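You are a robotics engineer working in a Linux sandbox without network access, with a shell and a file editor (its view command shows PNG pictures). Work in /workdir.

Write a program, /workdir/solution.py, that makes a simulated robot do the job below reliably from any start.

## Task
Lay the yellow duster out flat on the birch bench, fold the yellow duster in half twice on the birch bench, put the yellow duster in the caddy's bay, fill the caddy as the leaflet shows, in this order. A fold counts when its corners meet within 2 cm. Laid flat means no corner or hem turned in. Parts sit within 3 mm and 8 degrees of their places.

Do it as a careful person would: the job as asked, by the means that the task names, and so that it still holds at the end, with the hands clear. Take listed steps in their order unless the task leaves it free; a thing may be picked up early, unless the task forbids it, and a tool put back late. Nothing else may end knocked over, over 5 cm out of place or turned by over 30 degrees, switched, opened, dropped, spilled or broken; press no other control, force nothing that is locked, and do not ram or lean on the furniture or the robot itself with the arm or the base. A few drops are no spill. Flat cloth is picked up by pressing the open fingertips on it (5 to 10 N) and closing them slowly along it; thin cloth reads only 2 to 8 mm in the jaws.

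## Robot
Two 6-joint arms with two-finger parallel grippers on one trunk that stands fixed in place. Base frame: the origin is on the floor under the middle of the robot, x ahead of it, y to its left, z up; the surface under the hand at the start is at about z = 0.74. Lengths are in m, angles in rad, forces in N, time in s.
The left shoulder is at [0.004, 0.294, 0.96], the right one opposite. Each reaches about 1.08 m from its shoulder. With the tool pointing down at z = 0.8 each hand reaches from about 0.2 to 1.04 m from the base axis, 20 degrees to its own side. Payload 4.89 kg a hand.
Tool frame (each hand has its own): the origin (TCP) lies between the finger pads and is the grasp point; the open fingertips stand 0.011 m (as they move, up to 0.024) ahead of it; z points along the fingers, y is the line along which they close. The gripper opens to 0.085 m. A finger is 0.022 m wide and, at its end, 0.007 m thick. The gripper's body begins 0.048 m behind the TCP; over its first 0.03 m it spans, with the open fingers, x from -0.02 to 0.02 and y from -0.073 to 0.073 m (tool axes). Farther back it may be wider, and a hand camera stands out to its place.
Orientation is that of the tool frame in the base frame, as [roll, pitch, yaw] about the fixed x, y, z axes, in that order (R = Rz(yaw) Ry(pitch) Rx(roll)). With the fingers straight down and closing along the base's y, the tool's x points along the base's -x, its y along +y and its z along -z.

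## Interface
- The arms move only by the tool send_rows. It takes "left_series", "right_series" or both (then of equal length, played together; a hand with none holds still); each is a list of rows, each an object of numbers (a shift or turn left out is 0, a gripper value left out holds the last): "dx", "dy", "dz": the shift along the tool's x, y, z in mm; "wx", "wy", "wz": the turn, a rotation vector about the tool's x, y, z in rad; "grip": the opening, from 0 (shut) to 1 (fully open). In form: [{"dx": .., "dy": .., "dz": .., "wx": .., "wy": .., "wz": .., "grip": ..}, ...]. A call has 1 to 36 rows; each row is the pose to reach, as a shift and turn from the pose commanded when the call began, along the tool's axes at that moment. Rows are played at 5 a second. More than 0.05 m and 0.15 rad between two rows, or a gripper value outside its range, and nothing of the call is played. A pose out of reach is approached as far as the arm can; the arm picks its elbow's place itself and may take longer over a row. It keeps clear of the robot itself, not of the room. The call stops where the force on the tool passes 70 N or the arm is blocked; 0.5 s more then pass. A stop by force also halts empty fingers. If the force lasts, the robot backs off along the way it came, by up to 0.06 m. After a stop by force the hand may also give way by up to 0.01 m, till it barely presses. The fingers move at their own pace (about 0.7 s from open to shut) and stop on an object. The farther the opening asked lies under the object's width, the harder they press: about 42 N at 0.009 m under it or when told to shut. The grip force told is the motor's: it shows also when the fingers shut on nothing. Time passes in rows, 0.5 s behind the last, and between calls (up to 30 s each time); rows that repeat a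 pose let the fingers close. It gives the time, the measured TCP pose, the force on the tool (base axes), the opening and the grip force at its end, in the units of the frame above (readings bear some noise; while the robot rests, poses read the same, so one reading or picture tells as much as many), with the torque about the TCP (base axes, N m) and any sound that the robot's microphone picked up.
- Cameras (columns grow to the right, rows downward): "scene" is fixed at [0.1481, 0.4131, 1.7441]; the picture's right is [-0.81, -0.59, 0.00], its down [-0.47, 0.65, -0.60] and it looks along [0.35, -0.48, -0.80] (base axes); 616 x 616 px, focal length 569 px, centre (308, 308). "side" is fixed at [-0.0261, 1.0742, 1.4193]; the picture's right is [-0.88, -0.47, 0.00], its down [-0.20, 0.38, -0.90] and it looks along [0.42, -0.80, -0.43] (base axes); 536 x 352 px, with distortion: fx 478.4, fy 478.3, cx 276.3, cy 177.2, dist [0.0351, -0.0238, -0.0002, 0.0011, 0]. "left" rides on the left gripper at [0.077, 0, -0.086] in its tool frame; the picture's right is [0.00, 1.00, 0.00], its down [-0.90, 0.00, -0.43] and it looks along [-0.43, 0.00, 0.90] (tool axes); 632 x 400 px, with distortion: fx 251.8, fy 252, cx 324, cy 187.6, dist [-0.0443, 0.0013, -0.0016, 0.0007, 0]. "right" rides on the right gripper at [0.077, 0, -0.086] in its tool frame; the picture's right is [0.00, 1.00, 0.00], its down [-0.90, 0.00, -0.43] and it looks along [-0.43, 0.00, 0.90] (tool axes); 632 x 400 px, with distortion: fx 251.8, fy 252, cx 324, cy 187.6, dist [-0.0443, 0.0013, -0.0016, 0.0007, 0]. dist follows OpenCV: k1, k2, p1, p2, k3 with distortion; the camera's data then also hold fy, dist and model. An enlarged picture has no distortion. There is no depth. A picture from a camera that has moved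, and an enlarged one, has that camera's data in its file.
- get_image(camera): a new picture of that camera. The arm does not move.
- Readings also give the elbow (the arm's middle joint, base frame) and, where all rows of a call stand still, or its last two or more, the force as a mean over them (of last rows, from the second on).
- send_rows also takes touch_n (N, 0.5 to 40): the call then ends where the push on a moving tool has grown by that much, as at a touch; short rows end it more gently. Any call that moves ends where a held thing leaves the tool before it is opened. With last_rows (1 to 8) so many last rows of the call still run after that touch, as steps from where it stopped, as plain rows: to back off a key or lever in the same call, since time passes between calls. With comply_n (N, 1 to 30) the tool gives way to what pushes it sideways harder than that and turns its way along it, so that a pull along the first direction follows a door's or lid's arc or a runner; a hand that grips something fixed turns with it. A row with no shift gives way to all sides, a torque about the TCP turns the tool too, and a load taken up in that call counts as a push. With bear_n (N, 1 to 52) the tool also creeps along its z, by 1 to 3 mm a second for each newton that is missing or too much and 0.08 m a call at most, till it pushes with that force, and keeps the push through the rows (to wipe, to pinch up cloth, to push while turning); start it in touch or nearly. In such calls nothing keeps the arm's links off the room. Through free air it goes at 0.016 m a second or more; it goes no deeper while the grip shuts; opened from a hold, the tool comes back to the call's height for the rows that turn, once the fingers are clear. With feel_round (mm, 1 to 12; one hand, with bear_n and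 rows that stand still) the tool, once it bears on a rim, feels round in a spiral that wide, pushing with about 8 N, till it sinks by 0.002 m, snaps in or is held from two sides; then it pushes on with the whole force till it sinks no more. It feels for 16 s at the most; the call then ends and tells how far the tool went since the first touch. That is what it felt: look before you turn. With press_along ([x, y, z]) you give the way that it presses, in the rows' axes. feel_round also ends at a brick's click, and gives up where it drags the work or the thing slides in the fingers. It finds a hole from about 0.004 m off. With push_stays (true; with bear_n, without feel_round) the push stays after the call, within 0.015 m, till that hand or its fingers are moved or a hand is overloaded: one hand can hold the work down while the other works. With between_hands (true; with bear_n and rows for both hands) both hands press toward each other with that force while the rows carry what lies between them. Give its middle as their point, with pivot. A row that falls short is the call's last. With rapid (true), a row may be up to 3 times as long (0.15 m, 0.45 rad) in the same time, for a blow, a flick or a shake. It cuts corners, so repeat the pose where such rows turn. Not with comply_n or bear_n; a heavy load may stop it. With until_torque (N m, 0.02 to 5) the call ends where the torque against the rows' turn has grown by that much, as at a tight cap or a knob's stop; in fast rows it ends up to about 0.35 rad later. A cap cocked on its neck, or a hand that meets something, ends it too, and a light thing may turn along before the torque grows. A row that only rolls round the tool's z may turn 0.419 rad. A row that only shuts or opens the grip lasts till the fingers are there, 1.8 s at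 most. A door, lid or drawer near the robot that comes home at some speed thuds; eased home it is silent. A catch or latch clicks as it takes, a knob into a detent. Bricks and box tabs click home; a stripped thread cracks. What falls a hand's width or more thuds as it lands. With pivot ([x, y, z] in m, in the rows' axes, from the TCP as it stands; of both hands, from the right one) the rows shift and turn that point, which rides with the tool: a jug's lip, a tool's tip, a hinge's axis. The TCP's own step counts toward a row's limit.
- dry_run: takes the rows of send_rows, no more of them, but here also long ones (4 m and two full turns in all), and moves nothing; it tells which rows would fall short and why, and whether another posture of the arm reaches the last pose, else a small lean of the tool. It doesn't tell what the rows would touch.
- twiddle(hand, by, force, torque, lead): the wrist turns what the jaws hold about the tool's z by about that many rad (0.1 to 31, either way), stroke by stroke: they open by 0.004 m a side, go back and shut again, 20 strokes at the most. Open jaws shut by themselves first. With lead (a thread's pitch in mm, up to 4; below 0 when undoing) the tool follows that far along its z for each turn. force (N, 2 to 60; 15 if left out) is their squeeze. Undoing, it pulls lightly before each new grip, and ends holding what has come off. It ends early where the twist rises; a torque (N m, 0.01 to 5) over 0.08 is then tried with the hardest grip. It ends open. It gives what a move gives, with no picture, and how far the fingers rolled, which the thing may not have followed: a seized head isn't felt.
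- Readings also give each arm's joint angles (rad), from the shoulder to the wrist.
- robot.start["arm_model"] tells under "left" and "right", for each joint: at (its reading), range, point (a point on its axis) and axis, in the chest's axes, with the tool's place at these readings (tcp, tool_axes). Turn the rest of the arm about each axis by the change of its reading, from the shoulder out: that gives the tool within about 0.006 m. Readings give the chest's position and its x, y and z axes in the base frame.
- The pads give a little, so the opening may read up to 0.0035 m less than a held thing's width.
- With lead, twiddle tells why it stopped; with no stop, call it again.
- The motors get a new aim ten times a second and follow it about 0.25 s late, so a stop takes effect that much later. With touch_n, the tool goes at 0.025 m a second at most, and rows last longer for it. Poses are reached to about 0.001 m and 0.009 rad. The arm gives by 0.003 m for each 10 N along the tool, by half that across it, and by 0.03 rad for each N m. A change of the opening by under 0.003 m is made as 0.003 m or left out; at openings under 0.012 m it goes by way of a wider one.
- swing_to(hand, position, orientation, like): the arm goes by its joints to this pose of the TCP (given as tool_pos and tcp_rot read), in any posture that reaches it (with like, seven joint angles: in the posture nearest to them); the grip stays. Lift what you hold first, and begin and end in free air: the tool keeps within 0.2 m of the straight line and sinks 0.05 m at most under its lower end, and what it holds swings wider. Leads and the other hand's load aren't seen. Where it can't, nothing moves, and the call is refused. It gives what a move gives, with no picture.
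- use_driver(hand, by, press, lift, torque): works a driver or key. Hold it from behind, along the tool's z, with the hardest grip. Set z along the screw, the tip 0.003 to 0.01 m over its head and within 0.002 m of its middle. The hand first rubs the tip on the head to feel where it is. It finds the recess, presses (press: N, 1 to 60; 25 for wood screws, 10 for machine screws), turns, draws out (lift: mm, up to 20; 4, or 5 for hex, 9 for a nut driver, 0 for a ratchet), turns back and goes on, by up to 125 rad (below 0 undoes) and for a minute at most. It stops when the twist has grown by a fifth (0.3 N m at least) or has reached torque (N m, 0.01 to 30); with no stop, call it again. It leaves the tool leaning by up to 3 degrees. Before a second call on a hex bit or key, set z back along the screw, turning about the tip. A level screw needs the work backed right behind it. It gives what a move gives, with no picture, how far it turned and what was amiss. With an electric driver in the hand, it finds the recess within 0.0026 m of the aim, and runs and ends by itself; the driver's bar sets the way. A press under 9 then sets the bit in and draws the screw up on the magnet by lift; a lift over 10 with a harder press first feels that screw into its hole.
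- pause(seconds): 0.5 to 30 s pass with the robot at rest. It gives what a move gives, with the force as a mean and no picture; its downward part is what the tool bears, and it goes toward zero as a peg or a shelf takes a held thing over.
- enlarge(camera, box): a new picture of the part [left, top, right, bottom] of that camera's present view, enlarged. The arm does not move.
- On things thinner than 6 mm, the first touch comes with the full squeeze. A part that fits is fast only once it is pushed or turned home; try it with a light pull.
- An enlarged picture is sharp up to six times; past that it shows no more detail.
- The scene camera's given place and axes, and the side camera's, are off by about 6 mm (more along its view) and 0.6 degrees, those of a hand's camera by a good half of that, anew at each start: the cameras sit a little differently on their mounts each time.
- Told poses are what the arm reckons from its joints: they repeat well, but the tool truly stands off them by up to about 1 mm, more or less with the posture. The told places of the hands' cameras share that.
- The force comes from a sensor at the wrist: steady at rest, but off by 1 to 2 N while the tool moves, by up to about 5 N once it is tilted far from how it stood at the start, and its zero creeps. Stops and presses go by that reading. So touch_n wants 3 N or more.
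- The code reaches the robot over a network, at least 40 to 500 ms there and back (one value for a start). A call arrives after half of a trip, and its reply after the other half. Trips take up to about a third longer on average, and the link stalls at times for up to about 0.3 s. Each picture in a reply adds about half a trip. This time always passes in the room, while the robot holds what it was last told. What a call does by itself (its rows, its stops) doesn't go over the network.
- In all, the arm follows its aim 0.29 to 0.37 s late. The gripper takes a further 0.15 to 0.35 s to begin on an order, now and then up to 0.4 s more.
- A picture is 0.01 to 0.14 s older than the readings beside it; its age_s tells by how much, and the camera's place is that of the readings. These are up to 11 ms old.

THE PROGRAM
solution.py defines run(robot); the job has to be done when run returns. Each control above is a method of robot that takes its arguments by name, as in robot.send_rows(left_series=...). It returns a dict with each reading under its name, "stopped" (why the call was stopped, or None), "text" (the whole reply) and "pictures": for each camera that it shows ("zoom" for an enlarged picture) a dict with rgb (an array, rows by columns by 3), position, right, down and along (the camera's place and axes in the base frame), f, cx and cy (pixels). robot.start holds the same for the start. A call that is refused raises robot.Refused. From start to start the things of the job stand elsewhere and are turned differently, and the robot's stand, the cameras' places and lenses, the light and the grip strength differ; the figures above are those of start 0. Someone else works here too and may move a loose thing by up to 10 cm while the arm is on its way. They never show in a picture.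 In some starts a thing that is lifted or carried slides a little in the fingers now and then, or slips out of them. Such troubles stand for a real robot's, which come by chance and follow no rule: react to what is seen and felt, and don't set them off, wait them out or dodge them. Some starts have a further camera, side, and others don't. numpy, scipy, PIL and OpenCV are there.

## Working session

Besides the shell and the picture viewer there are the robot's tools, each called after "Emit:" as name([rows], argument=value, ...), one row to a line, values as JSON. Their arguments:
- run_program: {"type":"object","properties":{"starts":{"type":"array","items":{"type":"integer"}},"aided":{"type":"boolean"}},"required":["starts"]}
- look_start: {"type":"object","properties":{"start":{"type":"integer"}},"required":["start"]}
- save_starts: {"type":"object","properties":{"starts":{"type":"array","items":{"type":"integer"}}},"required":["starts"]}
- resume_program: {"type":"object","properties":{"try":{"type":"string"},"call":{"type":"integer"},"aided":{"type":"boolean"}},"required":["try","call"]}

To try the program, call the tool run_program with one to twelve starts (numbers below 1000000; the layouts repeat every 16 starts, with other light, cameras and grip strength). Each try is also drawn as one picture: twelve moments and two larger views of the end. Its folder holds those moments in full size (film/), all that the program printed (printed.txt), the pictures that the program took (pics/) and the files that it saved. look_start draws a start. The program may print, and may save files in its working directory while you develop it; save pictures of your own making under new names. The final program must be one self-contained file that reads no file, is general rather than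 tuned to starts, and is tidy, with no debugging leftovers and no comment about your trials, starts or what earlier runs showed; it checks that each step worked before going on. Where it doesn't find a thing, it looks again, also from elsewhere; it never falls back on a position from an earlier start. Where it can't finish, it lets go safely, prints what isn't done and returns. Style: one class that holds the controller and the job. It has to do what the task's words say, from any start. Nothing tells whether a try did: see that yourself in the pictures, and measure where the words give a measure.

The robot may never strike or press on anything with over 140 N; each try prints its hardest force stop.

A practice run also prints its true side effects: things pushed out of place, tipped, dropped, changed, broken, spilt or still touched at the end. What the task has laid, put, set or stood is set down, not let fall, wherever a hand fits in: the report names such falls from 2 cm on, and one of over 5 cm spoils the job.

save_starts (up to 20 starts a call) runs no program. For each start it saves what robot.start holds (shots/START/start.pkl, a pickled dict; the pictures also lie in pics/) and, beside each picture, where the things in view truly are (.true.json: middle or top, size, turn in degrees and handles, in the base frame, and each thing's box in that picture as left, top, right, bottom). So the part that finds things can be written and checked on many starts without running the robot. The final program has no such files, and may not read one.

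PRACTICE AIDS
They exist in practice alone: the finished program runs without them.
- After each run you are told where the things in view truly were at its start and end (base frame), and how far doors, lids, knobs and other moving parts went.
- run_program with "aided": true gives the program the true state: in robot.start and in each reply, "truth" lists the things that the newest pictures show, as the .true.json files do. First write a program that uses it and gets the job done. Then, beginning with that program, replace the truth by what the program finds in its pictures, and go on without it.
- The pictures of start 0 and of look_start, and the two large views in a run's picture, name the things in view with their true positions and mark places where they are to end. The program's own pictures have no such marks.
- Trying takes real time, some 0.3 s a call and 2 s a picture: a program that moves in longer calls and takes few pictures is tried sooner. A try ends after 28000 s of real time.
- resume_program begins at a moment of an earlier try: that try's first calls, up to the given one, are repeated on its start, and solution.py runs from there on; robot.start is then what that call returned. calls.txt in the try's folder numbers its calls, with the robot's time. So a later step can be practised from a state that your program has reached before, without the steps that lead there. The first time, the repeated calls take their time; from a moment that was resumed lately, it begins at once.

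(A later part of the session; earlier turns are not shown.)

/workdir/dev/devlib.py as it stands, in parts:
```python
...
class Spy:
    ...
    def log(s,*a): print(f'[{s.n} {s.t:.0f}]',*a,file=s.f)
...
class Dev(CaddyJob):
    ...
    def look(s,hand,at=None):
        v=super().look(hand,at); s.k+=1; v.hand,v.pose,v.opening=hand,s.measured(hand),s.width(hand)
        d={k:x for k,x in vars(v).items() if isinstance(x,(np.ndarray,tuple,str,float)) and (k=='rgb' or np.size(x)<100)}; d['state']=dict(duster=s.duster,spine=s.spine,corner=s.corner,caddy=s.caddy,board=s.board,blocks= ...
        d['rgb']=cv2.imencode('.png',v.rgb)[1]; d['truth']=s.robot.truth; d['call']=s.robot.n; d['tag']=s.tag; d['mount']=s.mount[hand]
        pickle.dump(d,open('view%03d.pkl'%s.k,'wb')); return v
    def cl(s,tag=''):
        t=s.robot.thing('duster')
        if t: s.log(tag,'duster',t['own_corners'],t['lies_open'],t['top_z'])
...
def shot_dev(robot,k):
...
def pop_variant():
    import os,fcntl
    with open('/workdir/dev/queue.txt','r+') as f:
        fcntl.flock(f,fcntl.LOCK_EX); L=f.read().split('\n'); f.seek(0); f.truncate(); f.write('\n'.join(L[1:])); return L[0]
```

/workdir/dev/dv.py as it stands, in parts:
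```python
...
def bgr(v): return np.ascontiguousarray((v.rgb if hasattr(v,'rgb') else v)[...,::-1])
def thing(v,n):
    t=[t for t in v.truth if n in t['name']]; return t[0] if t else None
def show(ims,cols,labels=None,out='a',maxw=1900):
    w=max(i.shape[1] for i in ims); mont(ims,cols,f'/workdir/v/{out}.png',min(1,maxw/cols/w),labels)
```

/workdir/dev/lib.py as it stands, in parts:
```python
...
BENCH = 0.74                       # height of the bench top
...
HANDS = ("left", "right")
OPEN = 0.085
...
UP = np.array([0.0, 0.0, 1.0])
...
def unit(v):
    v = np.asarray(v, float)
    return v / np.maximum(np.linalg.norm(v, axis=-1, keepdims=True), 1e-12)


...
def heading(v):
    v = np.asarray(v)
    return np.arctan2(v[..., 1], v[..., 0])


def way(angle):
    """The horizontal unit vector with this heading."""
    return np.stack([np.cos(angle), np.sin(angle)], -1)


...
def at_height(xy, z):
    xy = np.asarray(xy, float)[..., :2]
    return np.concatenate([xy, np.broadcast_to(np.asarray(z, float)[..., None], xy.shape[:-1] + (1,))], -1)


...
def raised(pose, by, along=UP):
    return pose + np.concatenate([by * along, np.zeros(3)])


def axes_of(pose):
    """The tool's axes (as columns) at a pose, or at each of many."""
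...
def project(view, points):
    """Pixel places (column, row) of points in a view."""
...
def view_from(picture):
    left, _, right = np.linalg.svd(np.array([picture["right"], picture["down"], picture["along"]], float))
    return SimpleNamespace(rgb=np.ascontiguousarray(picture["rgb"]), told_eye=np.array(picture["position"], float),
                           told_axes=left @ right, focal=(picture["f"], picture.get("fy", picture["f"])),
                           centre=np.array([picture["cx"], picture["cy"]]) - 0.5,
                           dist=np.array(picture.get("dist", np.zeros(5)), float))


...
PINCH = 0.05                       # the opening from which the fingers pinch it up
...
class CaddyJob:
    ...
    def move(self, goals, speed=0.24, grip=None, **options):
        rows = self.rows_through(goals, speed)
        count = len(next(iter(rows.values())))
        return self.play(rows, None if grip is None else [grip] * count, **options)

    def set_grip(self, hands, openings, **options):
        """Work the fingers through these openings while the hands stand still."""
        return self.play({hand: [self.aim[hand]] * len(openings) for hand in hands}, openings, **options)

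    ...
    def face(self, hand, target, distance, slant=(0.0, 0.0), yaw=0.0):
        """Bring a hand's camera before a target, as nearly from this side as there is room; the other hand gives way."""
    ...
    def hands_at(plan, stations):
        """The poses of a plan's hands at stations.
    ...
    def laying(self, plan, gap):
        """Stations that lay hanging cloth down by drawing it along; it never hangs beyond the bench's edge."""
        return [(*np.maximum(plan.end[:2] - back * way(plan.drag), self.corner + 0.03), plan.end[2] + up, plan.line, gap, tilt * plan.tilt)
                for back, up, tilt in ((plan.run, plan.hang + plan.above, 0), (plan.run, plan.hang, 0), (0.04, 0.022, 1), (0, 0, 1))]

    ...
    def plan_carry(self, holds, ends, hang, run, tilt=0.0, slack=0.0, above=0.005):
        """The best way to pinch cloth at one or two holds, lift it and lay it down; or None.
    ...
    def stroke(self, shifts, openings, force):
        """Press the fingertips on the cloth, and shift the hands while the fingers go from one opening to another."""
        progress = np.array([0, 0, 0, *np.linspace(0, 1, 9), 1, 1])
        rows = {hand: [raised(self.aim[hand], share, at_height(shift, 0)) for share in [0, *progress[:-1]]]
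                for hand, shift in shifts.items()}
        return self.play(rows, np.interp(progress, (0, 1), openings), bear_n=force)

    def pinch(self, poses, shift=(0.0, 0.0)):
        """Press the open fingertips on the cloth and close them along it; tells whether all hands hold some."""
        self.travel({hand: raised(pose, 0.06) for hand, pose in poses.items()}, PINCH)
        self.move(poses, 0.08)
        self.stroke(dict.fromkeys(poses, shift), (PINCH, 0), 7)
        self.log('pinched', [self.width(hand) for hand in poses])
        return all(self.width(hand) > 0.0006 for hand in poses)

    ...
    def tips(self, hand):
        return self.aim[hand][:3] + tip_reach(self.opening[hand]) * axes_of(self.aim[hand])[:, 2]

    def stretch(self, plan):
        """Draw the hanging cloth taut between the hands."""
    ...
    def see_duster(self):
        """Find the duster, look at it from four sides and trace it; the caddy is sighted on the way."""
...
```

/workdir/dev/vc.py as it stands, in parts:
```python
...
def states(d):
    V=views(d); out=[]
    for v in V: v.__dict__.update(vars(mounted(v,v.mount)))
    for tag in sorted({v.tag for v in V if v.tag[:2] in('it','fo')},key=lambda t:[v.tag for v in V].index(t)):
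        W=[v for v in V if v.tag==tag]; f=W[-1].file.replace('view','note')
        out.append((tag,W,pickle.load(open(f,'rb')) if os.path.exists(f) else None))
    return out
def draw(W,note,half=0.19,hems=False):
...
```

View /workdir/v/a.png

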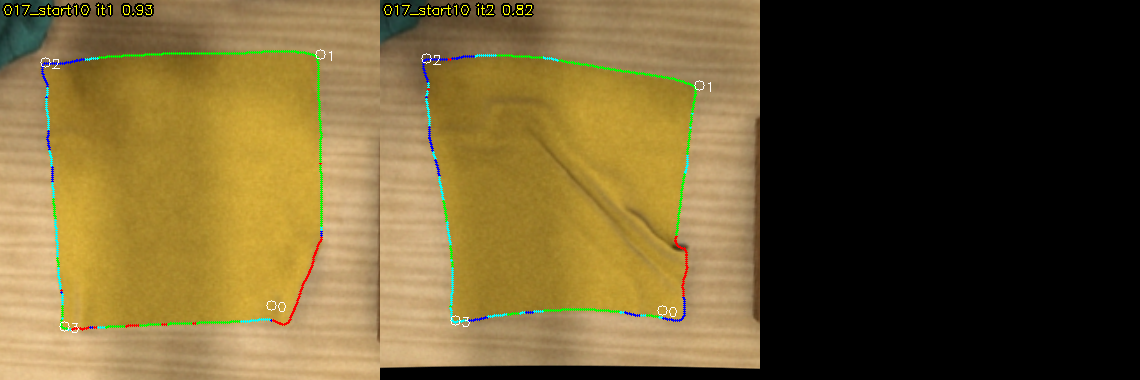

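View /workdir/runs/017_start10/film.png

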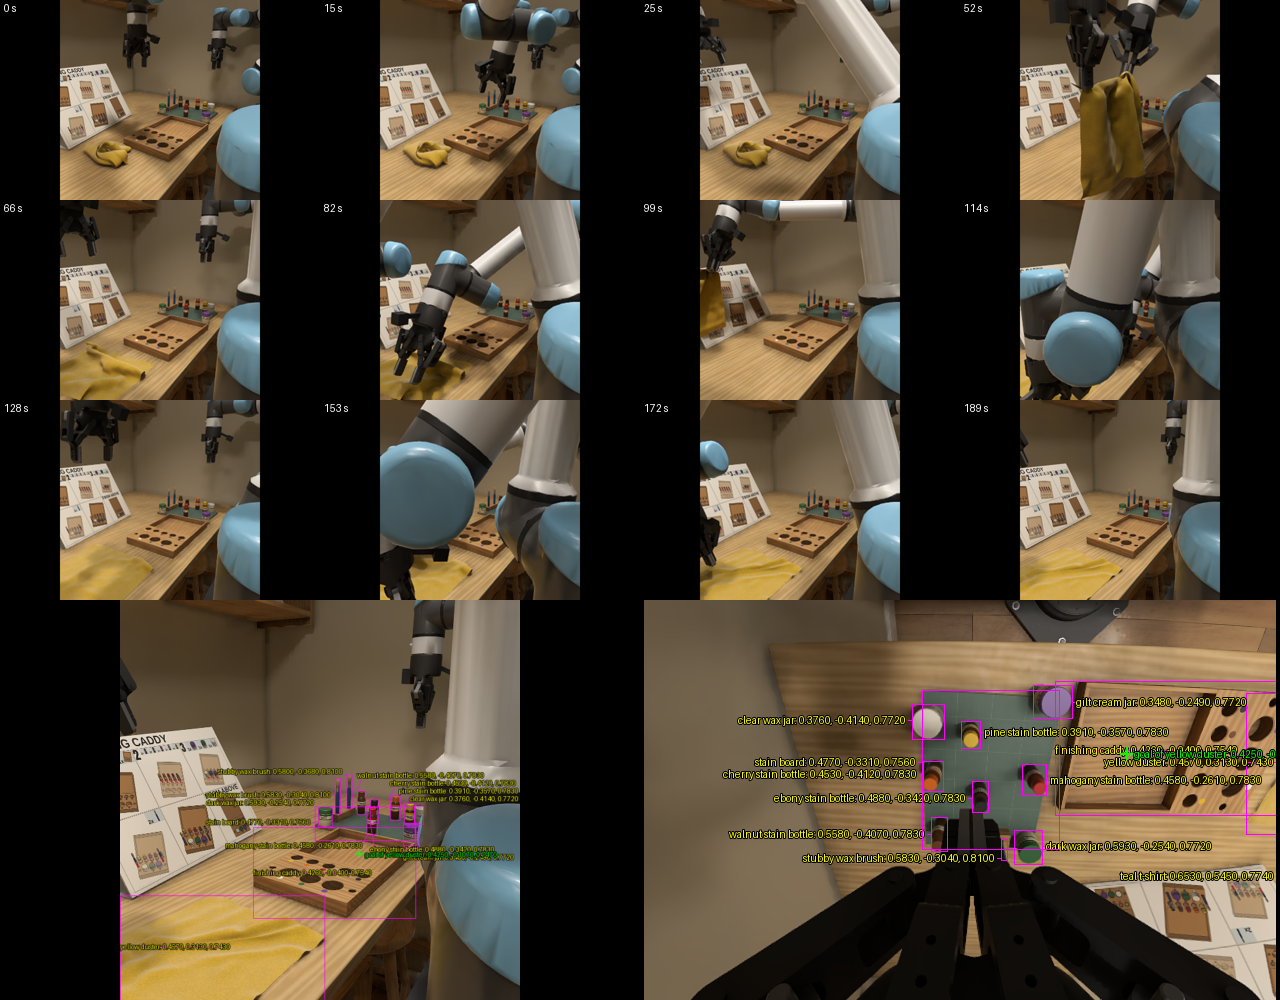

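```bash
cd /workdir/dev; cat src/10_geom.py; cat dv.py; cat build.sh; grep -n "caddy" ../runs/017_start10/printed.txt | head -3
```

```text
# ---------------------------------------------------------------- geometry

def unit(v):
    v = np.asarray(v, float)
    return v / np.maximum(np.linalg.norm(v, axis=-1, keepdims=True), 1e-12)


def length(v):
    return np.linalg.norm(v, axis=-1)


def wrap(angle):
    return (angle + np.pi) % (2 * np.pi) - np.pi


def heading(v):
    v = np.asarray(v)
    return np.arctan2(v[..., 1], v[..., 0])


def way(angle):
    """The horizontal unit vector with this heading."""
    return np.stack([np.cos(angle), np.sin(angle)], -1)


def across(v):
    """A horizontal vector turned a quarter turn to the left."""
    v = np.asarray(v)
    return np.stack([-v[..., 1], v[..., 0]], -1)


def turned(v, angle):
    v = np.asarray(v, float)
    return v * np.cos(angle) + across(v) * np.sin(angle)


def at_height(xy, z):
    xy = np.asarray(xy, float)[..., :2]
    return np.concatenate([xy, np.broadcast_to(np.asarray(z, float)[..., None], xy.shape[:-1] + (1,))], -1)


def box_round(middle, half):
    """The corners of an upright box."""
    return middle + np.array(list(itertools.product((-1, 1), repeat=3))) * half


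def pose_of(place, yaw=0.0, lean=(0.0, 0.0)):
    return np.array([*place, yaw, *lean], float)


def raised(pose, by, along=UP):
    return pose + np.concatenate([by * along, np.zeros(3)])


def axes_of(pose):
    """The tool's axes (as columns) at a pose, or at each of many."""
    pose = np.asarray(pose, float)
    flat = pose.reshape(-1, 6)
    swing = Rotation.from_rotvec(np.stack([flat[:, 5], -flat[:, 4], 0 * flat[:, 4]], 1))
    twist = Rotation.from_rotvec(flat[:, 3:4] * UP)
    return ((swing * twist).as_matrix() @ DOWN).reshape(pose.shape[:-1] + (3, 3))


def lean_along(direction):
    return unit(direction[:2]) * np.arccos(np.clip(-direction[2], -1, 1))


def pose_from(place, axes):
    lean = lean_along(axes[:, 2])
    twist = Rotation.from_rotvec([-lean[1], lean[0], 0]).as_matrix() @ axes @ DOWN
    return pose_of(place, heading(twist[:, 0]), lean)


def tip_reach(opening):
    """How far the fingertips stand ahead of the TCP at this opening."""
    return np.sqrt(0.0575 ** 2 - (opening / 2 - 0.0055) ** 2) - 0.033


def tip_pose(tip, yaw, lean, opening):
    """The pose that has the middle of the fingertips at this place."""
    pose = pose_of(tip, yaw, lean)
    pose[:3] -= tip_reach(opening) * axes_of(pose)[:, 2]
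    return pose


def hand_balls(opening):
    """Balls (x, y, z, radius in the tool frame) that cover the gripper and its camera."""
    half, tip = opening / 2, tip_reach(opening)
    balls = [(0, 0, -0.092, 0.040), (0, 0, -0.125, 0.042), (0.05, 0, -0.112, 0.018)]
    balls += [(0.082 + dx, dy, -0.098 + dx * 0.48, 0.019) for dx in (-0.011, 0.011) for dy in (-0.011, 0.011)]
    for side in (-1, 1):
        balls += [(x, side * (half + 0.0037), tip - z, 0.0037)
                  for x in (-0.0075, 0, 0.0075) for z in (0.0037, 0.010, 0.017, 0.025, 0.033)]
        balls += [(x, side * (half + y), tip - z, r) for x in (-0.007, 0.007)
                  for y, z, r in ((0.006, 0.030, 0.006), (0.009, 0.039, 0.008), (0.018, 0.048, 0.009),
                                  (0.024, 0.058, 0.008))]
        balls += [(0, side * (0.045 + half * 0.35), -0.062, 0.016), (0, side * (0.012 + half / 2), -0.058, 0.02)]
    return np.array(balls)


def arm_balls(shoulder, poses):
    """Balls that cover the arm at each pose, their radii, and how far each pose is within reach.

    The arm is solved in the posture that it starts in, with the elbow up.
    """
    side = np.sign(shoulder[1])
    axes = axes_of(poses)
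    along = axes[:, :, 2]
    wrist = poses[:, :3] - 0.242 * along
    span = length(wrist[:, :2] - shoulder[:2])
    pan = heading(wrist[:, :2] - shoulder[:2]) + side * np.arcsin(np.minimum(0.134 / span, 1))
    ahead = at_height(way(pan), 0.0)
    inward = -side * np.cross(UP, ahead)
    link = unit(np.cross(along, -side * inward))
    knuckle = wrist - 0.1 * link
    out, up = np.sum((knuckle - shoulder) * ahead, 1), knuckle[:, 2] - shoulder[2]
    reach = np.hypot(out, up)
    rise = np.arctan2(up, out) + np.arccos(np.clip((0.425 ** 2 + reach ** 2 - 0.392 ** 2) / (0.85 * reach), -1, 1))
    elbow = shoulder + 0.425 * (np.cos(rise)[:, None] * ahead + np.sin(rise)[:, None] * UP)
    forearm_end = knuckle - 0.134 * inward
    roll = np.arctan2(np.sum(np.cross(link, axes[:, :, 0]) * along, 1), -np.sum(link * axes[:, :, 0], 1))
    within = np.min([0.812 - reach, reach - 0.162 + 0.65 * np.minimum(up, 0), out - 0.07, span - 0.19,
                     knuckle[:, 0] - 0.11, (2.98 - np.abs(roll)) * 0.1], 0)
    capsules = [(shoulder + 0.04 * inward, shoulder + 0.16 * inward, 0.062, 3),
                (shoulder + 0.138 * inward, elbow + 0.138 * inward, 0.052, 8),
                (elbow + 0.15 * inward, elbow + 0.02 * inward, 0.06, 3),
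                (elbow + 0.007 * inward, forearm_end + 0.007 * inward, 0.041, 10),
                (forearm_end - 0.013 * inward, knuckle, 0.042, 5),
                (knuckle - 0.02 * link, wrist, 0.042, 4),
                (wrist - 0.02 * along, wrist + 0.09 * along, 0.043, 4)]
    centres = np.stack([a + (b - a) * t for a, b, _, n in capsules for t in np.linspace(0, 1, n)], 1)
    return centres, np.array([r for _, _, r, n in capsules for _ in range(n)]), within


def box_gap(points, centre, yaw, half):
    """Distance of points from a box that is turned about the vertical."""
    offset = points - centre
    local = np.concatenate([turned(offset[..., :2], -yaw), offset[..., 2:]], -1)
    beyond = np.abs(local) - half
    return length(np.maximum(beyond, 0)) + np.minimum(beyond.max(-1), 0)


def hull_gap(points, faces):
    """Distance of points from a convex body, by the planes of its faces."""
    return (points @ faces[:, :3].T + faces[:, 3]).max(-1)


def cylinder_gap(points, foot, axis, height, radius):
    offset = points - foot
    up = offset @ axis
    beyond = np.stack([length(offset - up[..., None] * axis) - radius, np.abs(up - height / 2) - height / 2], -1)
    return length(np.maximum(beyond, 0)) + np.minimum(beyond.max(-1), 0)
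from lib import *
import pickle,glob,sys,json,time
sys.path.append('/workdir'); from mont import mont
np.set_printoptions(precision=4,suppress=True,linewidth=200)
def lv(f,mount=np.zeros(6)):
    d=pickle.load(open(f,'rb')); d['rgb']=cv2.imdecode(d['rgb'],1); d['file']=f
    v=SimpleNamespace(**d)
    return v if mount is None else mounted(v,mount)
def views(d,tag=None,mount=None):
    V=[lv(f,mount) for f in sorted(glob.glob(f'/workdir/runs/{d}/view*.pkl'))]
    return [v for v in V if tag is None or v.tag==tag]
def bgr(v): return np.ascontiguousarray((v.rgb if hasattr(v,'rgb') else v)[...,::-1])
def thing(v,n):
    t=[t for t in v.truth if n in t['name']]; return t[0] if t else None
def show(ims,cols,labels=None,out='a',maxw=1900):
    w=max(i.shape[1] for i in ims); mont(ims,cols,f'/workdir/v/{out}.png',min(1,maxw/cols/w),labels)
#!/bin/bash
# usage: build.sh [experiment.py]
cd /workdir/dev
if [ -n "$1" ]; then cat $(ls src/[0-8]*.py) devlib.py "$@" > ../solution.py; else cat src/*.py > ../solution.py; fi
cat $(ls src/[0-8]*.py) > lib.py
python3 -m py_compile ../solution.py && echo built $(wc -l < ../solution.py) lines $(date +%T)
```

```bash
cd /workdir/dev; cat > e12.py <<'E'
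def snap(j,tag,hands=HANDS,side=True):
    for h in hands:
        cv2.imwrite('snap%03d_%s_%s.jpg'%(j.robot.n,tag,h[0]),j.robot.get_image(camera=h)['pictures'][h]['rgb'][...,::-1])
    if side and 'side' in j.robot.start['pictures']:
        v=view_from(j.robot.start['pictures']['side']); m=np.mean([j.tips(h) for h in hands],0); u=project(v,m-UP*min(.1,m[2]-BENCH))
        u=np.clip(u,(100,66),(436,286)); box=[int(u[0]-100),int(u[1]-66),int(u[0]+100),int(u[1]+66)]
        cv2.imwrite('snap%03d_%s_s.jpg'%(j.robot.n,tag),j.robot.enlarge(camera='side',box=box)['pictures']['zoom']['rgb'][...,::-1])
def run(robot):
    j=shot_dev(robot,10); v=pop_variant(); j.log('VARIANT',v); name,a,b,turn,w,back=v.split(); a,b,turn,w,back=map(float,(a,b,turn,w,back))
    global PINCH; PINCH=w
    def C(): return np.array(j.robot.thing('duster')['own_corners'])
    def see(tag): j.tag=tag; d=j.see_duster(); j.cl(tag); return d
    try:
        j.set_grip(['left'],[OPEN]); j.face('left',at_height(j.duster,BENCH),.46); j.look('left'); c=C()[:,:2]; j.cl()
        holds=[]
        for k,o,s,sg in ((2,1,3,1),(1,2,0,-1)):
            hem,side=unit(c[o]-c[k]),unit(c[s]-c[k]); holds.append([(c[k]+a*side+b*hem,heading(hem)-sg*turn,0)])
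        mid=c.mean(0)+(0.02,0); L=0.275-a-w/2*abs(np.cos(turn)); end=at_height(mid+(L-0.1375+.005)*way(0),BENCH+.006)
        plan=j.plan_carry(holds,[(end,0,.5*np.pi,0),(end,0,1.5*np.pi,0)],L+.012,L+.03,slack=.015); hands=HANDS
        j.pinch(plan.pinches); snap(j,'pinch',side=False); j.log('lift',j.move(plan.lift,.14)); j.stretch(plan); snap(j,'hang')
        S=np.array(j.laying(plan,plan.gap)[1:])
        if back:
            e=S[-1].copy(); u=np.r_[way(0),0,0,0,0]; up=np.array([0,0,1,0,0,0])
            S=np.array([S[0],e+(back+.006)*up-.006*u,e+(back+.004)*up+.0*u,e+.002*up-back*u,e+.002*up+0.005*u])
        j.move(j.hands_at(plan,S[:2]),.12); j.move(j.hands_at(plan,S[2:]),.05); snap(j,'laid')
        shifts={}
        for hand,side in zip(HANDS,(1,-1)):
            outward=np.array([way(plan.drag),side*way(plan.line)]); shifts[hand]=(PINCH/2*np.abs(outward@axes_of(j.aim[hand])[:2,1])+0.004)@outward
        j.stroke(shifts,(0,w+.008),5); snap(j,'open'); j.move({h:raised(j.aim[h],.07) for h in HANDS},.1)
        see('it1')
    except Exception as e:
        import traceback; j.log('ERR',traceback.format_exc())
E
cat > vs.py <<'E'
from dv import *
# vs.py COLS run... : snaps
ims=[];lab=[]
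pat=sys.argv[2]
for d in sys.argv[3:]:
    for f in sorted(glob.glob(f'/workdir/runs/{d}*/snap{pat}.jpg')):
        im=cv2.imread(f)
        if f[-5] in 'lr' and 'full' not in f: im=im[70:330,120:530]
        ims.append(cv2.resize(im,(410,260))); lab.append(d[:3]+' '+f.split('snap')[1][:-4])
show(ims,int(sys.argv[1]),lab)
E
cat > queue.txt <<'E'
bdeep 0.055 0.016 0 0.05 0.025
cdeep 0.012 0.052 1.571 0.05 0
a 0.016 0.016 -0.785 0.04 0
bis 0.035 0.035 0.785 0.05 0
E
./build.sh e12.py
```

```text
built 1757 lines 17:40:09
```

Emit:
resume_program(try="010_start10", call=130, aided=true)

```text
start 10: the program ran to its end; ended at 288 s after 14 calls; force stops 2, the hardest at 70 N; side effects: polish cloth is still touched; picture: runs/018_start10/film.png
truly, at the start (base frame, m): yellow duster middle [0.517, 0.228, 0.756], its own corners [[0.521, 0.203, 0.744], [0.434, 0.223, 0.741], [0.528, 0.167, 0.766], [0.654, 0.203, 0.741]], 29% lying open; birch bench top [0.685, 0.02, 0.74], turned 90.0 degrees; caddy's bay top [0.417, -0.087, 0.747], turned 176.0 degrees; finishing caddy middle [0.421, -0.02, 0.754], turned 176.0 degrees; pine stain bottle middle [0.391, -0.357, 0.783], turned -82.0 degrees; cherry stain bottle middle [0.453, -0.412, 0.783], turned 93.0 degrees; mahogany stain bottle middle [0.458, -0.261, 0.783], turned -150.0 degrees; walnut stain bottle middle [0.558, -0.407, 0.783], turned 169.0 degrees; ebony stain bottle middle [0.488, -0.342, 0.783], turned -11.0 degrees; clear wax jar middle [0.376, -0.414, 0.772], turned 133.0 degrees; dark wax jar middle [0.593, -0.254, 0.772], turned -109.0 degrees; gilt cream jar middle [0.348, -0.249, 0.772], turned -50.0 degrees; stubby wax brush middle [0.583, -0.304, 0.81], turned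 -93.0 degrees; stubby wax brush middle [0.58, -0.368, 0.81], turned -93.0 degrees; stain board middle [0.477, -0.331, 0.756], turned -93.0 degrees; caddy leaflet middle [0.786, 0.079, 0.873], turned -83.0 degrees
truly, at the end (base frame, m): yellow duster middle [0.334, 0.317, 0.887], its own corners [[0.312, 0.185, 0.769], [0.363, 0.193, 0.93], [0.342, 0.451, 0.92], [0.313, 0.447, 0.767]], 11% lying open; birch bench top [0.685, 0.02, 0.74], turned 90.0 degrees; caddy's bay top [0.417, -0.087, 0.747], turned 176.0 degrees; finishing caddy middle [0.421, -0.02, 0.754], turned 176.0 degrees; pine stain bottle middle [0.391, -0.357, 0.783], turned -82.0 degrees; cherry stain bottle middle [0.453, -0.412, 0.783], turned 93.0 degrees; mahogany stain bottle middle [0.458, -0.261, 0.783], turned -150.0 degrees; walnut stain bottle middle [0.558, -0.407, 0.783], turned 169.0 degrees; ebony stain bottle middle [0.488, -0.342, 0.783], turned -11.0 degrees; clear wax jar middle [0.376, -0.414, 0.772], turned 133.0 degrees; dark wax jar middle [0.593, -0.254, 0.772], turned -109.0 degrees; gilt cream jar middle [0.348, -0.249, 0.772], turned -50.0 degrees; stubby wax brush middle [0.583, -0.304, 0.81], turned -93.0 degrees; stubby wax brush middle [0.58, -0.368, 0.81], turned -93.0 degrees; teal t-shirt middle [0.653, 0.545, 0.774], its own corners (two of the hem, then the upper outer ends) [[0.722, 0.545, 0.742], [0.666, 0.545, 0.741], [0.625, 0.639, 0.741], [0.712, 0.463, 0.745]], the middle of its top edge [0.562, 0.551, 0.741], 21% lying open
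```

```bash
cd /workdir; cut -c1-200 runs/018*/log.txt; cd dev; python3 vs.py 4 '*' 018
```

```text
[0 0] VARIANT bdeep 0.055 0.016 0 0.05 0.025
[4 267]  duster [[0.339, 0.18, 0.747], [0.611, 0.177, 0.744], [0.612, 0.45, 0.741], [0.342, 0.455, 0.741]] 0.98 0.751
[7 279] pinched [0.0019, 0.0026]
[10 284] lift None
[11 286] stretch 0.22641361422638634 0.3164136142263864 0.24765050398072058 [-0.3 -0.7 -0.2] [-0.4  0.4  0.1]
[14 287] ERR Traceback (most recent call last):
  File "solution.py", line 1745, in run
    j.pinch(plan.pinches); snap(j,'pinch',side=False); j.log('lift',j.move(plan.lift,.14)); j.stretch(plan); snap(j,'hang')
                                                                                                             ~~~~^^^^^^^^^^
  File "solution.py", line 1730, in snap
    v=view_from(j.robot.start['pictures']['side']); m=np.mean([j.tips(h) for h in hands],0); u=project(v,m-UP*min(.1,m[2]-BENCH))
                                                                                               ~~~~~~~^^^^^^^^^^^^^^^^^^^^^^^^^^^
  File "solution.py", line 183, in project
    local = (np.asarray(points, float) - view.eye) @ view.axes.T
                                         ^^^^^^^^
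AttributeError: 'types.SimpleNamespace' object has no attribute 'eye'
```

```bash
cd /workdir/dev; sed -i "s/v=view_from(j.robot.start\['pictures'\]\['side'\]);/v=mounted(view_from(j.robot.start['pictures']['side']),np.zeros(6));/" e12.py; sed -i '1i bdeep 0.055 0.016 0 0.05 0.025' queue.txt; cat queue.txt; ./build.sh e12.py; cat src/20_cam.py | head -50
```

```text
bdeep 0.055 0.016 0 0.05 0.025
cdeep 0.012 0.052 1.571 0.05 0
a 0.016 0.016 -0.785 0.04 0
bis 0.035 0.035 0.785 0.05 0
built 1757 lines 17:53:36


# ---------------------------------------------------------------- pictures

def project(view, points):
    """Pixel places (column, row) of points in a view."""
    local = (np.asarray(points, float) - view.eye) @ view.axes.T
    depth = np.maximum(local[..., 2], 1e-3)
    x, y = np.clip(local[..., 0] / depth, -2, 2), np.clip(local[..., 1] / depth, -2, 2)
    k1, k2, p1, p2, k3 = view.dist
    r2 = x * x + y * y
    gain = 1 + r2 * (k1 + r2 * (k2 + r2 * k3))
    u = x * gain + 2 * p1 * x * y + p2 * (r2 + 2 * x * x)
    v = y * gain + p1 * (r2 + 2 * y * y) + 2 * p2 * x * y
    return np.stack([u * view.focal[0], v * view.focal[1]], -1) + view.centre


def sample(image, pixels):
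    """An image's values at pixel places, zero outside of it."""
    flat = np.asarray(pixels, np.float32).reshape(-1, 2)
    count = len(flat)
    grid = np.resize(flat, (count // 1024 + 1, 1024, 2))
    values = cv2.remap(image, grid, None, cv2.INTER_LINEAR).reshape((-1,) + image.shape[2:])
    return values[:count].reshape(np.shape(pixels)[:-1] + image.shape[2:])


def plan_grid(low, high, step):
    """The places (x, y) of the cells of a map of the bench; rows run along x."""
    return np.stack(np.meshgrid(np.arange(low[0], high[0], step), np.arange(low[1], high[1], step), indexing="ij"), -1)


def tones(rgb):
    """Log brightness, redness (red over green) and yellowness (green over blue) of colours."""
    logs = np.log(np.asarray(rgb, np.float32) + 4)
    return np.stack([logs.mean(-1), logs[..., 0] - logs[..., 1], logs[..., 1] - logs[..., 2]], -1)


def height_map(views, grid, heights):
    """For each cell of a map, the height at which the grain of the surface agrees best between views, and how well."""
    greys = [np.log(view.rgb.astype(np.float32).sum(-1) + 12) for view in views]
    scores = []
    for height in heights:
        grains = []
        for view, grey in zip(views, greys):
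            grain = sample(grey, project(view, at_height(grid, height)))
            grain = cv2.GaussianBlur(grain, (0, 0), 0.6) - cv2.GaussianBlur(grain, (0, 0), 2.0)
            grains.append(grain / np.sqrt(cv2.GaussianBlur(grain * grain, (0, 0), 2.2) + 1e-7))
        products = np.sum(grains, 0) ** 2 - np.sum(np.square(grains), 0)
        scores.append(cv2.GaussianBlur(products / (len(views) * (len(views) - 1)), (0, 0), 3.0))
    weights = np.exp(25 * (scores - np.max(scores, 0))) * (np.abs(heights[:, None, None] - heights[np.argmax(scores, 0)]) < 0.003)
```

Emit:
resume_program(try="010_start10", call=130, aided=true)

```text
start 10: the program ran to its end; ended at 329 s after 37 calls; force stops 0; side effects: none; picture: runs/019_start10/film.png
truly, at the start (base frame, m): yellow duster middle [0.517, 0.228, 0.756], its own corners [[0.521, 0.203, 0.744], [0.434, 0.223, 0.741], [0.528, 0.167, 0.766], [0.654, 0.203, 0.741]], 29% lying open; birch bench top [0.685, 0.02, 0.74], turned 90.0 degrees; caddy's bay top [0.417, -0.087, 0.747], turned 176.0 degrees; finishing caddy middle [0.421, -0.02, 0.754], turned 176.0 degrees; pine stain bottle middle [0.391, -0.357, 0.783], turned -82.0 degrees; cherry stain bottle middle [0.453, -0.412, 0.783], turned 93.0 degrees; mahogany stain bottle middle [0.458, -0.261, 0.783], turned -150.0 degrees; walnut stain bottle middle [0.558, -0.407, 0.783], turned 169.0 degrees; ebony stain bottle middle [0.488, -0.342, 0.783], turned -11.0 degrees; clear wax jar middle [0.376, -0.414, 0.772], turned 133.0 degrees; dark wax jar middle [0.593, -0.254, 0.772], turned -109.0 degrees; gilt cream jar middle [0.348, -0.249, 0.772], turned -50.0 degrees; stubby wax brush middle [0.583, -0.304, 0.81], turned -93.0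 degrees; stubby wax brush middle [0.58, -0.368, 0.81], turned -93.0 degrees; stain board middle [0.477, -0.331, 0.756], turned -93.0 degrees; caddy leaflet middle [0.786, 0.079, 0.873], turned -83.0 degrees
truly, at the end (base frame, m): yellow duster middle [0.533, 0.306, 0.745], its own corners [[0.434, 0.154, 0.747], [0.647, 0.194, 0.743], [0.6, 0.449, 0.741], [0.396, 0.427, 0.741]], 74% lying open; birch bench top [0.685, 0.02, 0.74], turned 90.0 degrees; caddy's bay top [0.417, -0.087, 0.747], turned 176.0 degrees; finishing caddy middle [0.421, -0.02, 0.754], turned 176.0 degrees; pine stain bottle middle [0.391, -0.357, 0.783], turned -82.0 degrees; cherry stain bottle middle [0.453, -0.412, 0.783], turned 93.0 degrees; mahogany stain bottle middle [0.458, -0.261, 0.783], turned -150.0 degrees; walnut stain bottle middle [0.558, -0.407, 0.783], turned 169.0 degrees; ebony stain bottle middle [0.488, -0.342, 0.783], turned -11.0 degrees; clear wax jar middle [0.376, -0.414, 0.772], turned 133.0 degrees; dark wax jar middle [0.593, -0.254, 0.772], turned -109.0 degrees; gilt cream jar middle [0.348, -0.249, 0.772], turned -50.0 degrees; stubby wax brush middle [0.583, -0.304, 0.81], turned -93.0 degrees; stubby wax brush middle [0.58, -0.368, 0.81], turned -93.0 degrees; stain board middle [0.477, -0.331, 0.756], turned -93.0 degrees; teal t-shirt middle [0.653, 0.545, 0.774], its own corners (two of the hem, then the upper outer ends) [[0.722, 0.545, 0.742], [0.666, 0.545, 0.741], [0.625, 0.639, 0.741], [0.712, 0.463, 0.745]], the middle of its top edge [0.562, 0.551, 0.741], 21% lying open
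```

```bash
cd /workdir; cut -c1-200 runs/019*/log.txt; cd dev; python3 vs.py 4 '*' 019
```

```text
[0 0] VARIANT bdeep 0.055 0.016 0 0.05 0.025
[4 267]  duster [[0.339, 0.18, 0.747], [0.611, 0.177, 0.744], [0.612, 0.45, 0.741], [0.342, 0.455, 0.741]] 0.98 0.751
[7 279] pinched [0.0019, 0.0019]
[10 284] lift None
[11 286] stretch 0.22641361422638634 0.3164136142263864 0.25180254091891907 [-0.4 -0.9  0. ] [-0.1  1.4  0. ]
[37 328] it1 duster [[0.434, 0.154, 0.747], [0.647, 0.194, 0.743], [0.6, 0.449, 0.741], [0.396, 0.427, 0.741]] 0.74 0.77
```

View /workdir/v/a.png

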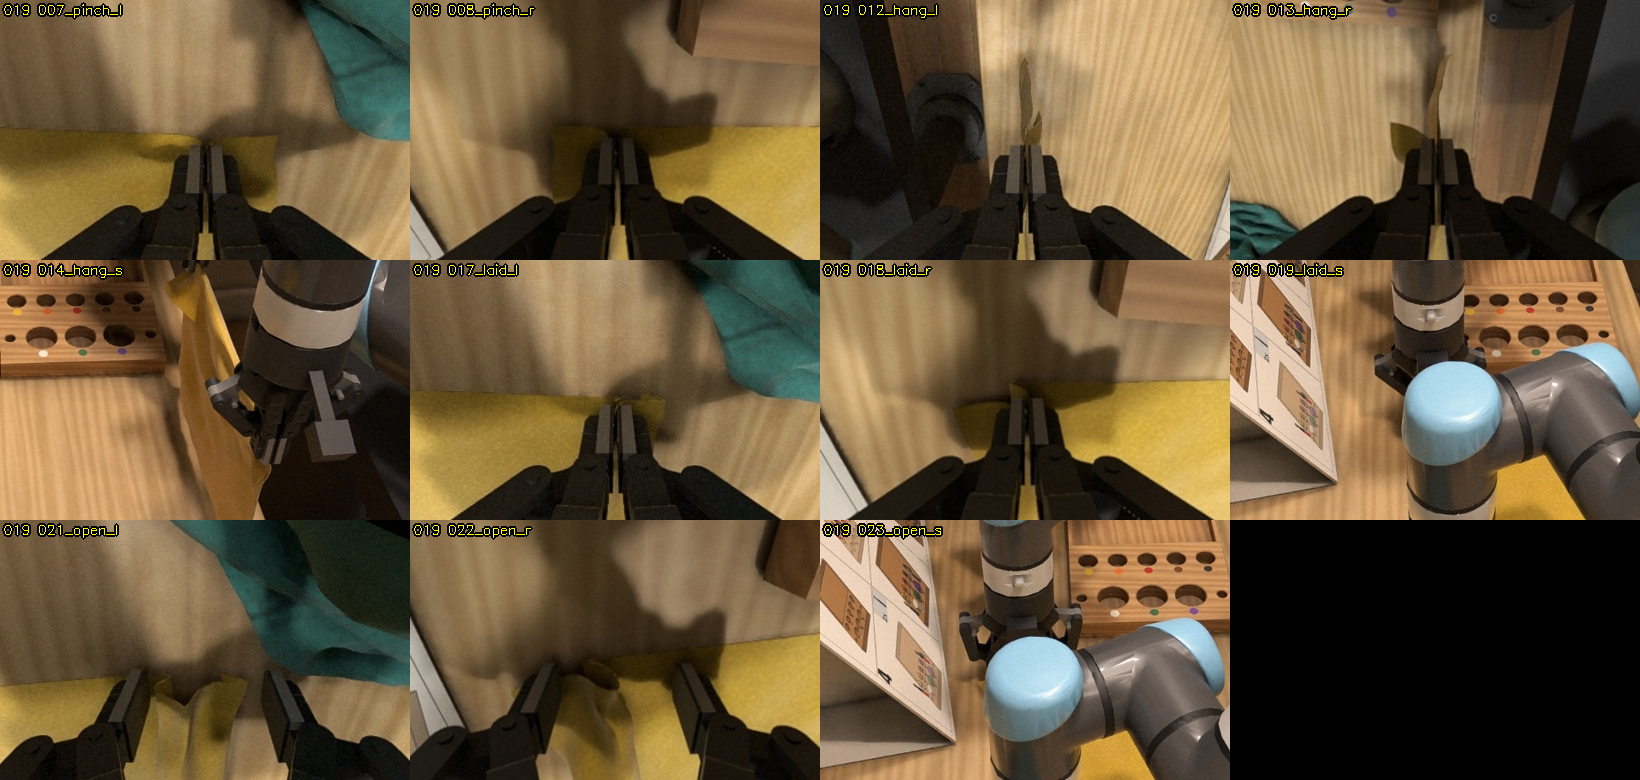

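```bash
cd /workdir/dev; cat > vf.py <<'E'
from vc import *
# vf.py COLS run[:tag]... : first (top) view rectified and one slanted zoom of each state
ims=[];lab=[]
for a in sys.argv[2:]:
    d=glob.glob('/workdir/runs/%s*'%a.split(':')[0])[0].split('/')[-1]
    for tag,W,note in states(d):
        if ':' in a and tag not in a.split(':')[1:]: continue
        im,o=draw(W,note); ims.append(im); lab.append(f'{d} {tag} {o}')
        for v in (W[-4],W[-2]):
            ims.append(cv2.resize(bgr(v),(600,380))); lab.append('')
rows=[np.hstack(ims[i:i+3]) for i in range(0,len(ims),3)]
show(rows,int(sys.argv[1]),lab[::3])
E
python3 vf.py 1 019; sed -n '131,175p' ../runs/019_start10/calls.txt | tr '\n' ';'
```

```text
131 260.8 s send_rows;132 263.0 s send_rows;133 266.6 s send_rows;134 266.8 s get_image;135 272.1 s send_rows;136 273.9 s send_rows;137 279.3 s send_rows;138 279.5 s get_image;139 279.8 s get_image;140 284.1 s send_rows;141 286.5 s send_rows;142 287.4 s send_rows;143 287.6 s get_image;144 287.9 s get_image;145 288.2 s enlarge;146 291.7 s send_rows;147 294.3 s send_rows;148 294.5 s get_image;149 294.8 s get_image;150 295.1 s enlarge;151 304.3 s send_rows;152 304.5 s get_image;153 304.8 s get_image;154 305.1 s enlarge;155 306.9 s send_rows;156 311.8 s send_rows;157 316.8 s send_rows;158 316.9 s get_image;159 317.2 s enlarge;160 319.6 s send_rows;161 319.8 s enlarge;162 322.4 s send_rows;163 322.7 s enlarge;164 325.4 s send_rows;165 325.7 s enlarge;166 328.3 s send_rows;167 328.5 s enlarge;Traceback (most recent call last):
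  File "/workdir/dev/vf.py", line 11, in <module>
    rows=[np.hstack(ims[i:i+3]) for i in range(0,len(ims),3)]
          ~~~~~~~~~^^^^^^^^^^^^
    return _nx.concatenate(arrs, 1, dtype=dtype, casting=casting)
           ~~~~~~~~~~~~~~~^^^^^^^^^^^^^^^^^^^^^^^^^^^^^^^^^^^^^^^
ValueError: all the input array dimensions except for the concatenation axis must match exactly, but along dimension 0, the array at index 0 has size 381 and the array at index 1 has size 380
```

View /workdir/v/a.png

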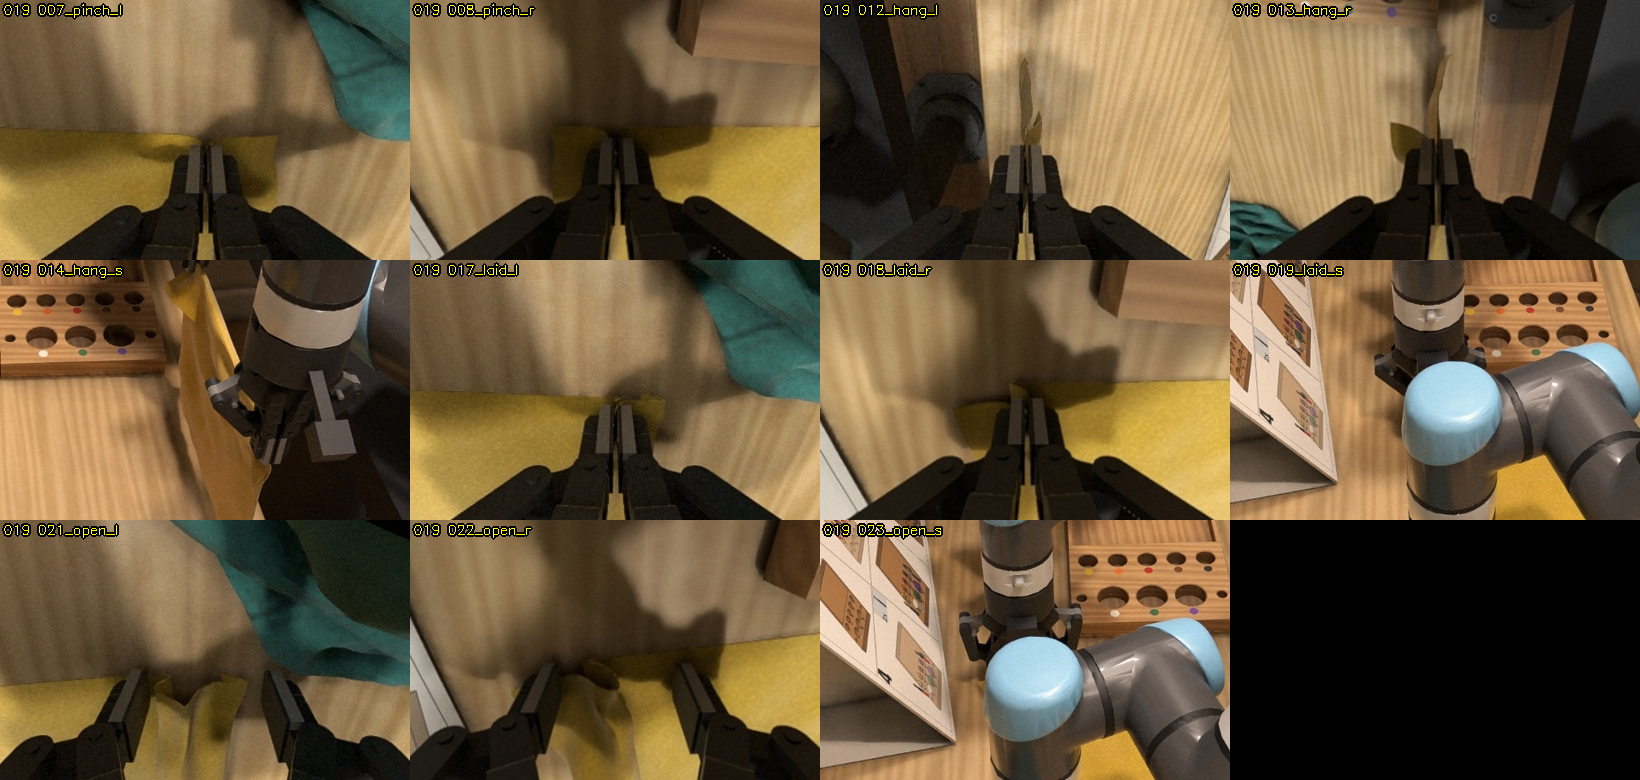

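```bash
cd /workdir/dev; sed -i 's/ims.append(im); lab.append(f/ims.append(im[:380,:380]); lab.append(f/' vf.py; python3 vf.py 1 019
```

```text
(no output)
```

View /workdir/v/a.png

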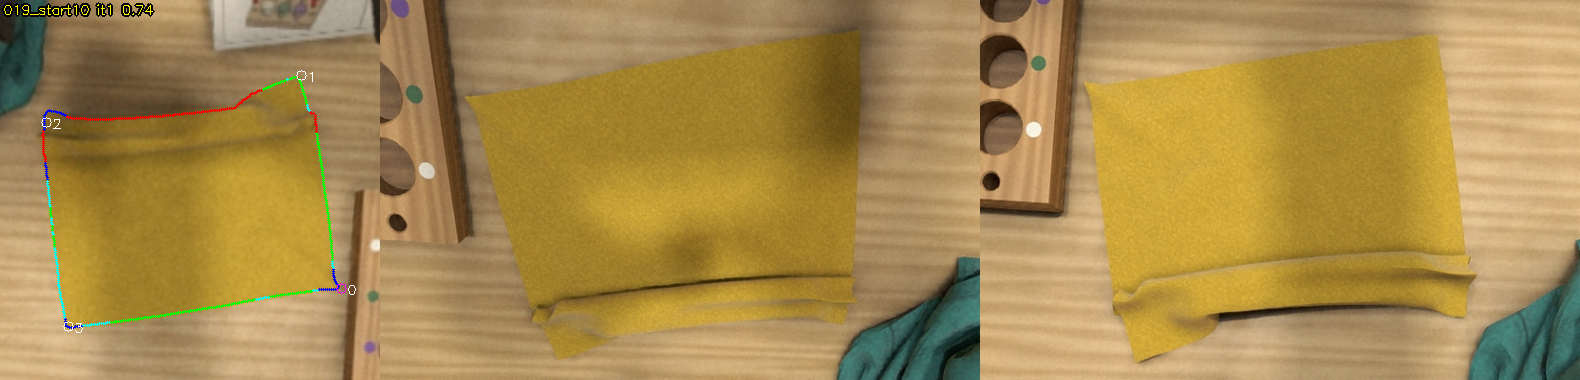

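Emit:
resume_program(try="010_start10", call=130, aided=true)

```text
start 10: the program ran to its end; ended at 328 s after 37 calls; force stops 0; side effects: none; picture: runs/020_start10/film.png
truly, at the start (base frame, m): yellow duster middle [0.517, 0.228, 0.756], its own corners [[0.521, 0.203, 0.744], [0.434, 0.223, 0.741], [0.528, 0.167, 0.766], [0.654, 0.203, 0.741]], 29% lying open; birch bench top [0.685, 0.02, 0.74], turned 90.0 degrees; caddy's bay top [0.417, -0.087, 0.747], turned 176.0 degrees; finishing caddy middle [0.421, -0.02, 0.754], turned 176.0 degrees; pine stain bottle middle [0.391, -0.357, 0.783], turned -82.0 degrees; cherry stain bottle middle [0.453, -0.412, 0.783], turned 93.0 degrees; mahogany stain bottle middle [0.458, -0.261, 0.783], turned -150.0 degrees; walnut stain bottle middle [0.558, -0.407, 0.783], turned 169.0 degrees; ebony stain bottle middle [0.488, -0.342, 0.783], turned -11.0 degrees; clear wax jar middle [0.376, -0.414, 0.772], turned 133.0 degrees; dark wax jar middle [0.593, -0.254, 0.772], turned -109.0 degrees; gilt cream jar middle [0.348, -0.249, 0.772], turned -50.0 degrees; stubby wax brush middle [0.583, -0.304, 0.81], turned -93.0 degrees; stubby wax brush middle [0.58, -0.368, 0.81], turned -93.0 degrees; stain board middle [0.477, -0.331, 0.756], turned -93.0 degrees; caddy leaflet middle [0.786, 0.079, 0.873], turned -83.0 degrees
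truly, at the end (base frame, m): yellow duster middle [0.506, 0.314, 0.742], its own corners [[0.372, 0.174, 0.748], [0.639, 0.182, 0.743], [0.64, 0.455, 0.744], [0.368, 0.448, 0.741]], 99% lying open; birch bench top [0.685, 0.02, 0.74], turned 90.0 degrees; caddy's bay top [0.417, -0.087, 0.747], turned 176.0 degrees; finishing caddy middle [0.421, -0.02, 0.754], turned 176.0 degrees; pine stain bottle middle [0.391, -0.357, 0.783], turned -82.0 degrees; cherry stain bottle middle [0.453, -0.412, 0.783], turned 93.0 degrees; mahogany stain bottle middle [0.458, -0.261, 0.783], turned -150.0 degrees; walnut stain bottle middle [0.558, -0.407, 0.783], turned 169.0 degrees; ebony stain bottle middle [0.488, -0.342, 0.783], turned -11.0 degrees; clear wax jar middle [0.376, -0.414, 0.772], turned 133.0 degrees; dark wax jar middle [0.593, -0.254, 0.772], turned -109.0 degrees; gilt cream jar middle [0.348, -0.249, 0.772], turned -50.0 degrees; stubby wax brush middle [0.583, -0.304, 0.81], turned -93.0 degrees; stubby wax brush middle [0.58, -0.368, 0.81], turned -93.0 degrees; stain board middle [0.477, -0.331, 0.756], turned -93.0 degrees; teal t-shirt middle [0.653, 0.545, 0.774], its own corners (two of the hem, then the upper outer ends) [[0.722, 0.545, 0.742], [0.666, 0.545, 0.741], [0.625, 0.639, 0.741], [0.712, 0.463, 0.746]], the middle of its top edge [0.562, 0.551, 0.741], 21% lying open
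```

Emit:
resume_program(try="010_start10", call=130, aided=true)

```text
start 10: the program ran to its end; ended at 267 s after 4 calls; force stops 0; side effects: none; picture: runs/021_start10/film.png
truly, at the start (base frame, m): yellow duster middle [0.517, 0.228, 0.756], its own corners [[0.521, 0.203, 0.744], [0.434, 0.223, 0.741], [0.528, 0.167, 0.766], [0.654, 0.203, 0.741]], 29% lying open; birch bench top [0.685, 0.02, 0.74], turned 90.0 degrees; caddy's bay top [0.417, -0.087, 0.747], turned 176.0 degrees; finishing caddy middle [0.421, -0.02, 0.754], turned 176.0 degrees; pine stain bottle middle [0.391, -0.357, 0.783], turned -82.0 degrees; cherry stain bottle middle [0.453, -0.412, 0.783], turned 93.0 degrees; mahogany stain bottle middle [0.458, -0.261, 0.783], turned -150.0 degrees; walnut stain bottle middle [0.558, -0.407, 0.783], turned 169.0 degrees; ebony stain bottle middle [0.488, -0.342, 0.783], turned -11.0 degrees; clear wax jar middle [0.376, -0.414, 0.772], turned 133.0 degrees; dark wax jar middle [0.593, -0.254, 0.772], turned -109.0 degrees; gilt cream jar middle [0.348, -0.249, 0.772], turned -50.0 degrees; stubby wax brush middle [0.583, -0.304, 0.81], turned -93.0 degrees; stubby wax brush middle [0.58, -0.368, 0.81], turned -93.0 degrees; stain board middle [0.477, -0.331, 0.756], turned -93.0 degrees; caddy leaflet middle [0.786, 0.079, 0.873], turned -83.0 degrees
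truly, at the end (base frame, m): yellow duster middle [0.477, 0.315, 0.742], its own corners [[0.339, 0.18, 0.747], [0.611, 0.177, 0.744], [0.612, 0.45, 0.741], [0.342, 0.455, 0.741]], 98% lying open; birch bench top [0.685, 0.02, 0.74], turned 90.0 degrees; caddy's bay top [0.417, -0.087, 0.747], turned 176.0 degrees; finishing caddy middle [0.421, -0.02, 0.754], turned 176.0 degrees; pine stain bottle middle [0.391, -0.357, 0.783], turned -82.0 degrees; cherry stain bottle middle [0.453, -0.412, 0.783], turned 93.0 degrees; mahogany stain bottle middle [0.458, -0.261, 0.783], turned -150.0 degrees; walnut stain bottle middle [0.558, -0.407, 0.783], turned 169.0 degrees; ebony stain bottle middle [0.488, -0.342, 0.783], turned -11.0 degrees; clear wax jar middle [0.376, -0.414, 0.772], turned 133.0 degrees; dark wax jar middle [0.593, -0.254, 0.772], turned -109.0 degrees; gilt cream jar middle [0.348, -0.249, 0.772], turned -50.0 degrees; stubby wax brush middle [0.583, -0.304, 0.81], turned -93.0 degrees; stubby wax brush middle [0.58, -0.368, 0.81], turned -93.0 degrees; stain board middle [0.477, -0.331, 0.756], turned -93.0 degrees; teal t-shirt middle [0.653, 0.545, 0.774], its own corners (two of the hem, then the upper outer ends) [[0.722, 0.545, 0.742], [0.666, 0.545, 0.741], [0.625, 0.639, 0.741], [0.712, 0.463, 0.745]], the middle of its top edge [0.562, 0.551, 0.741], 21% lying open
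```

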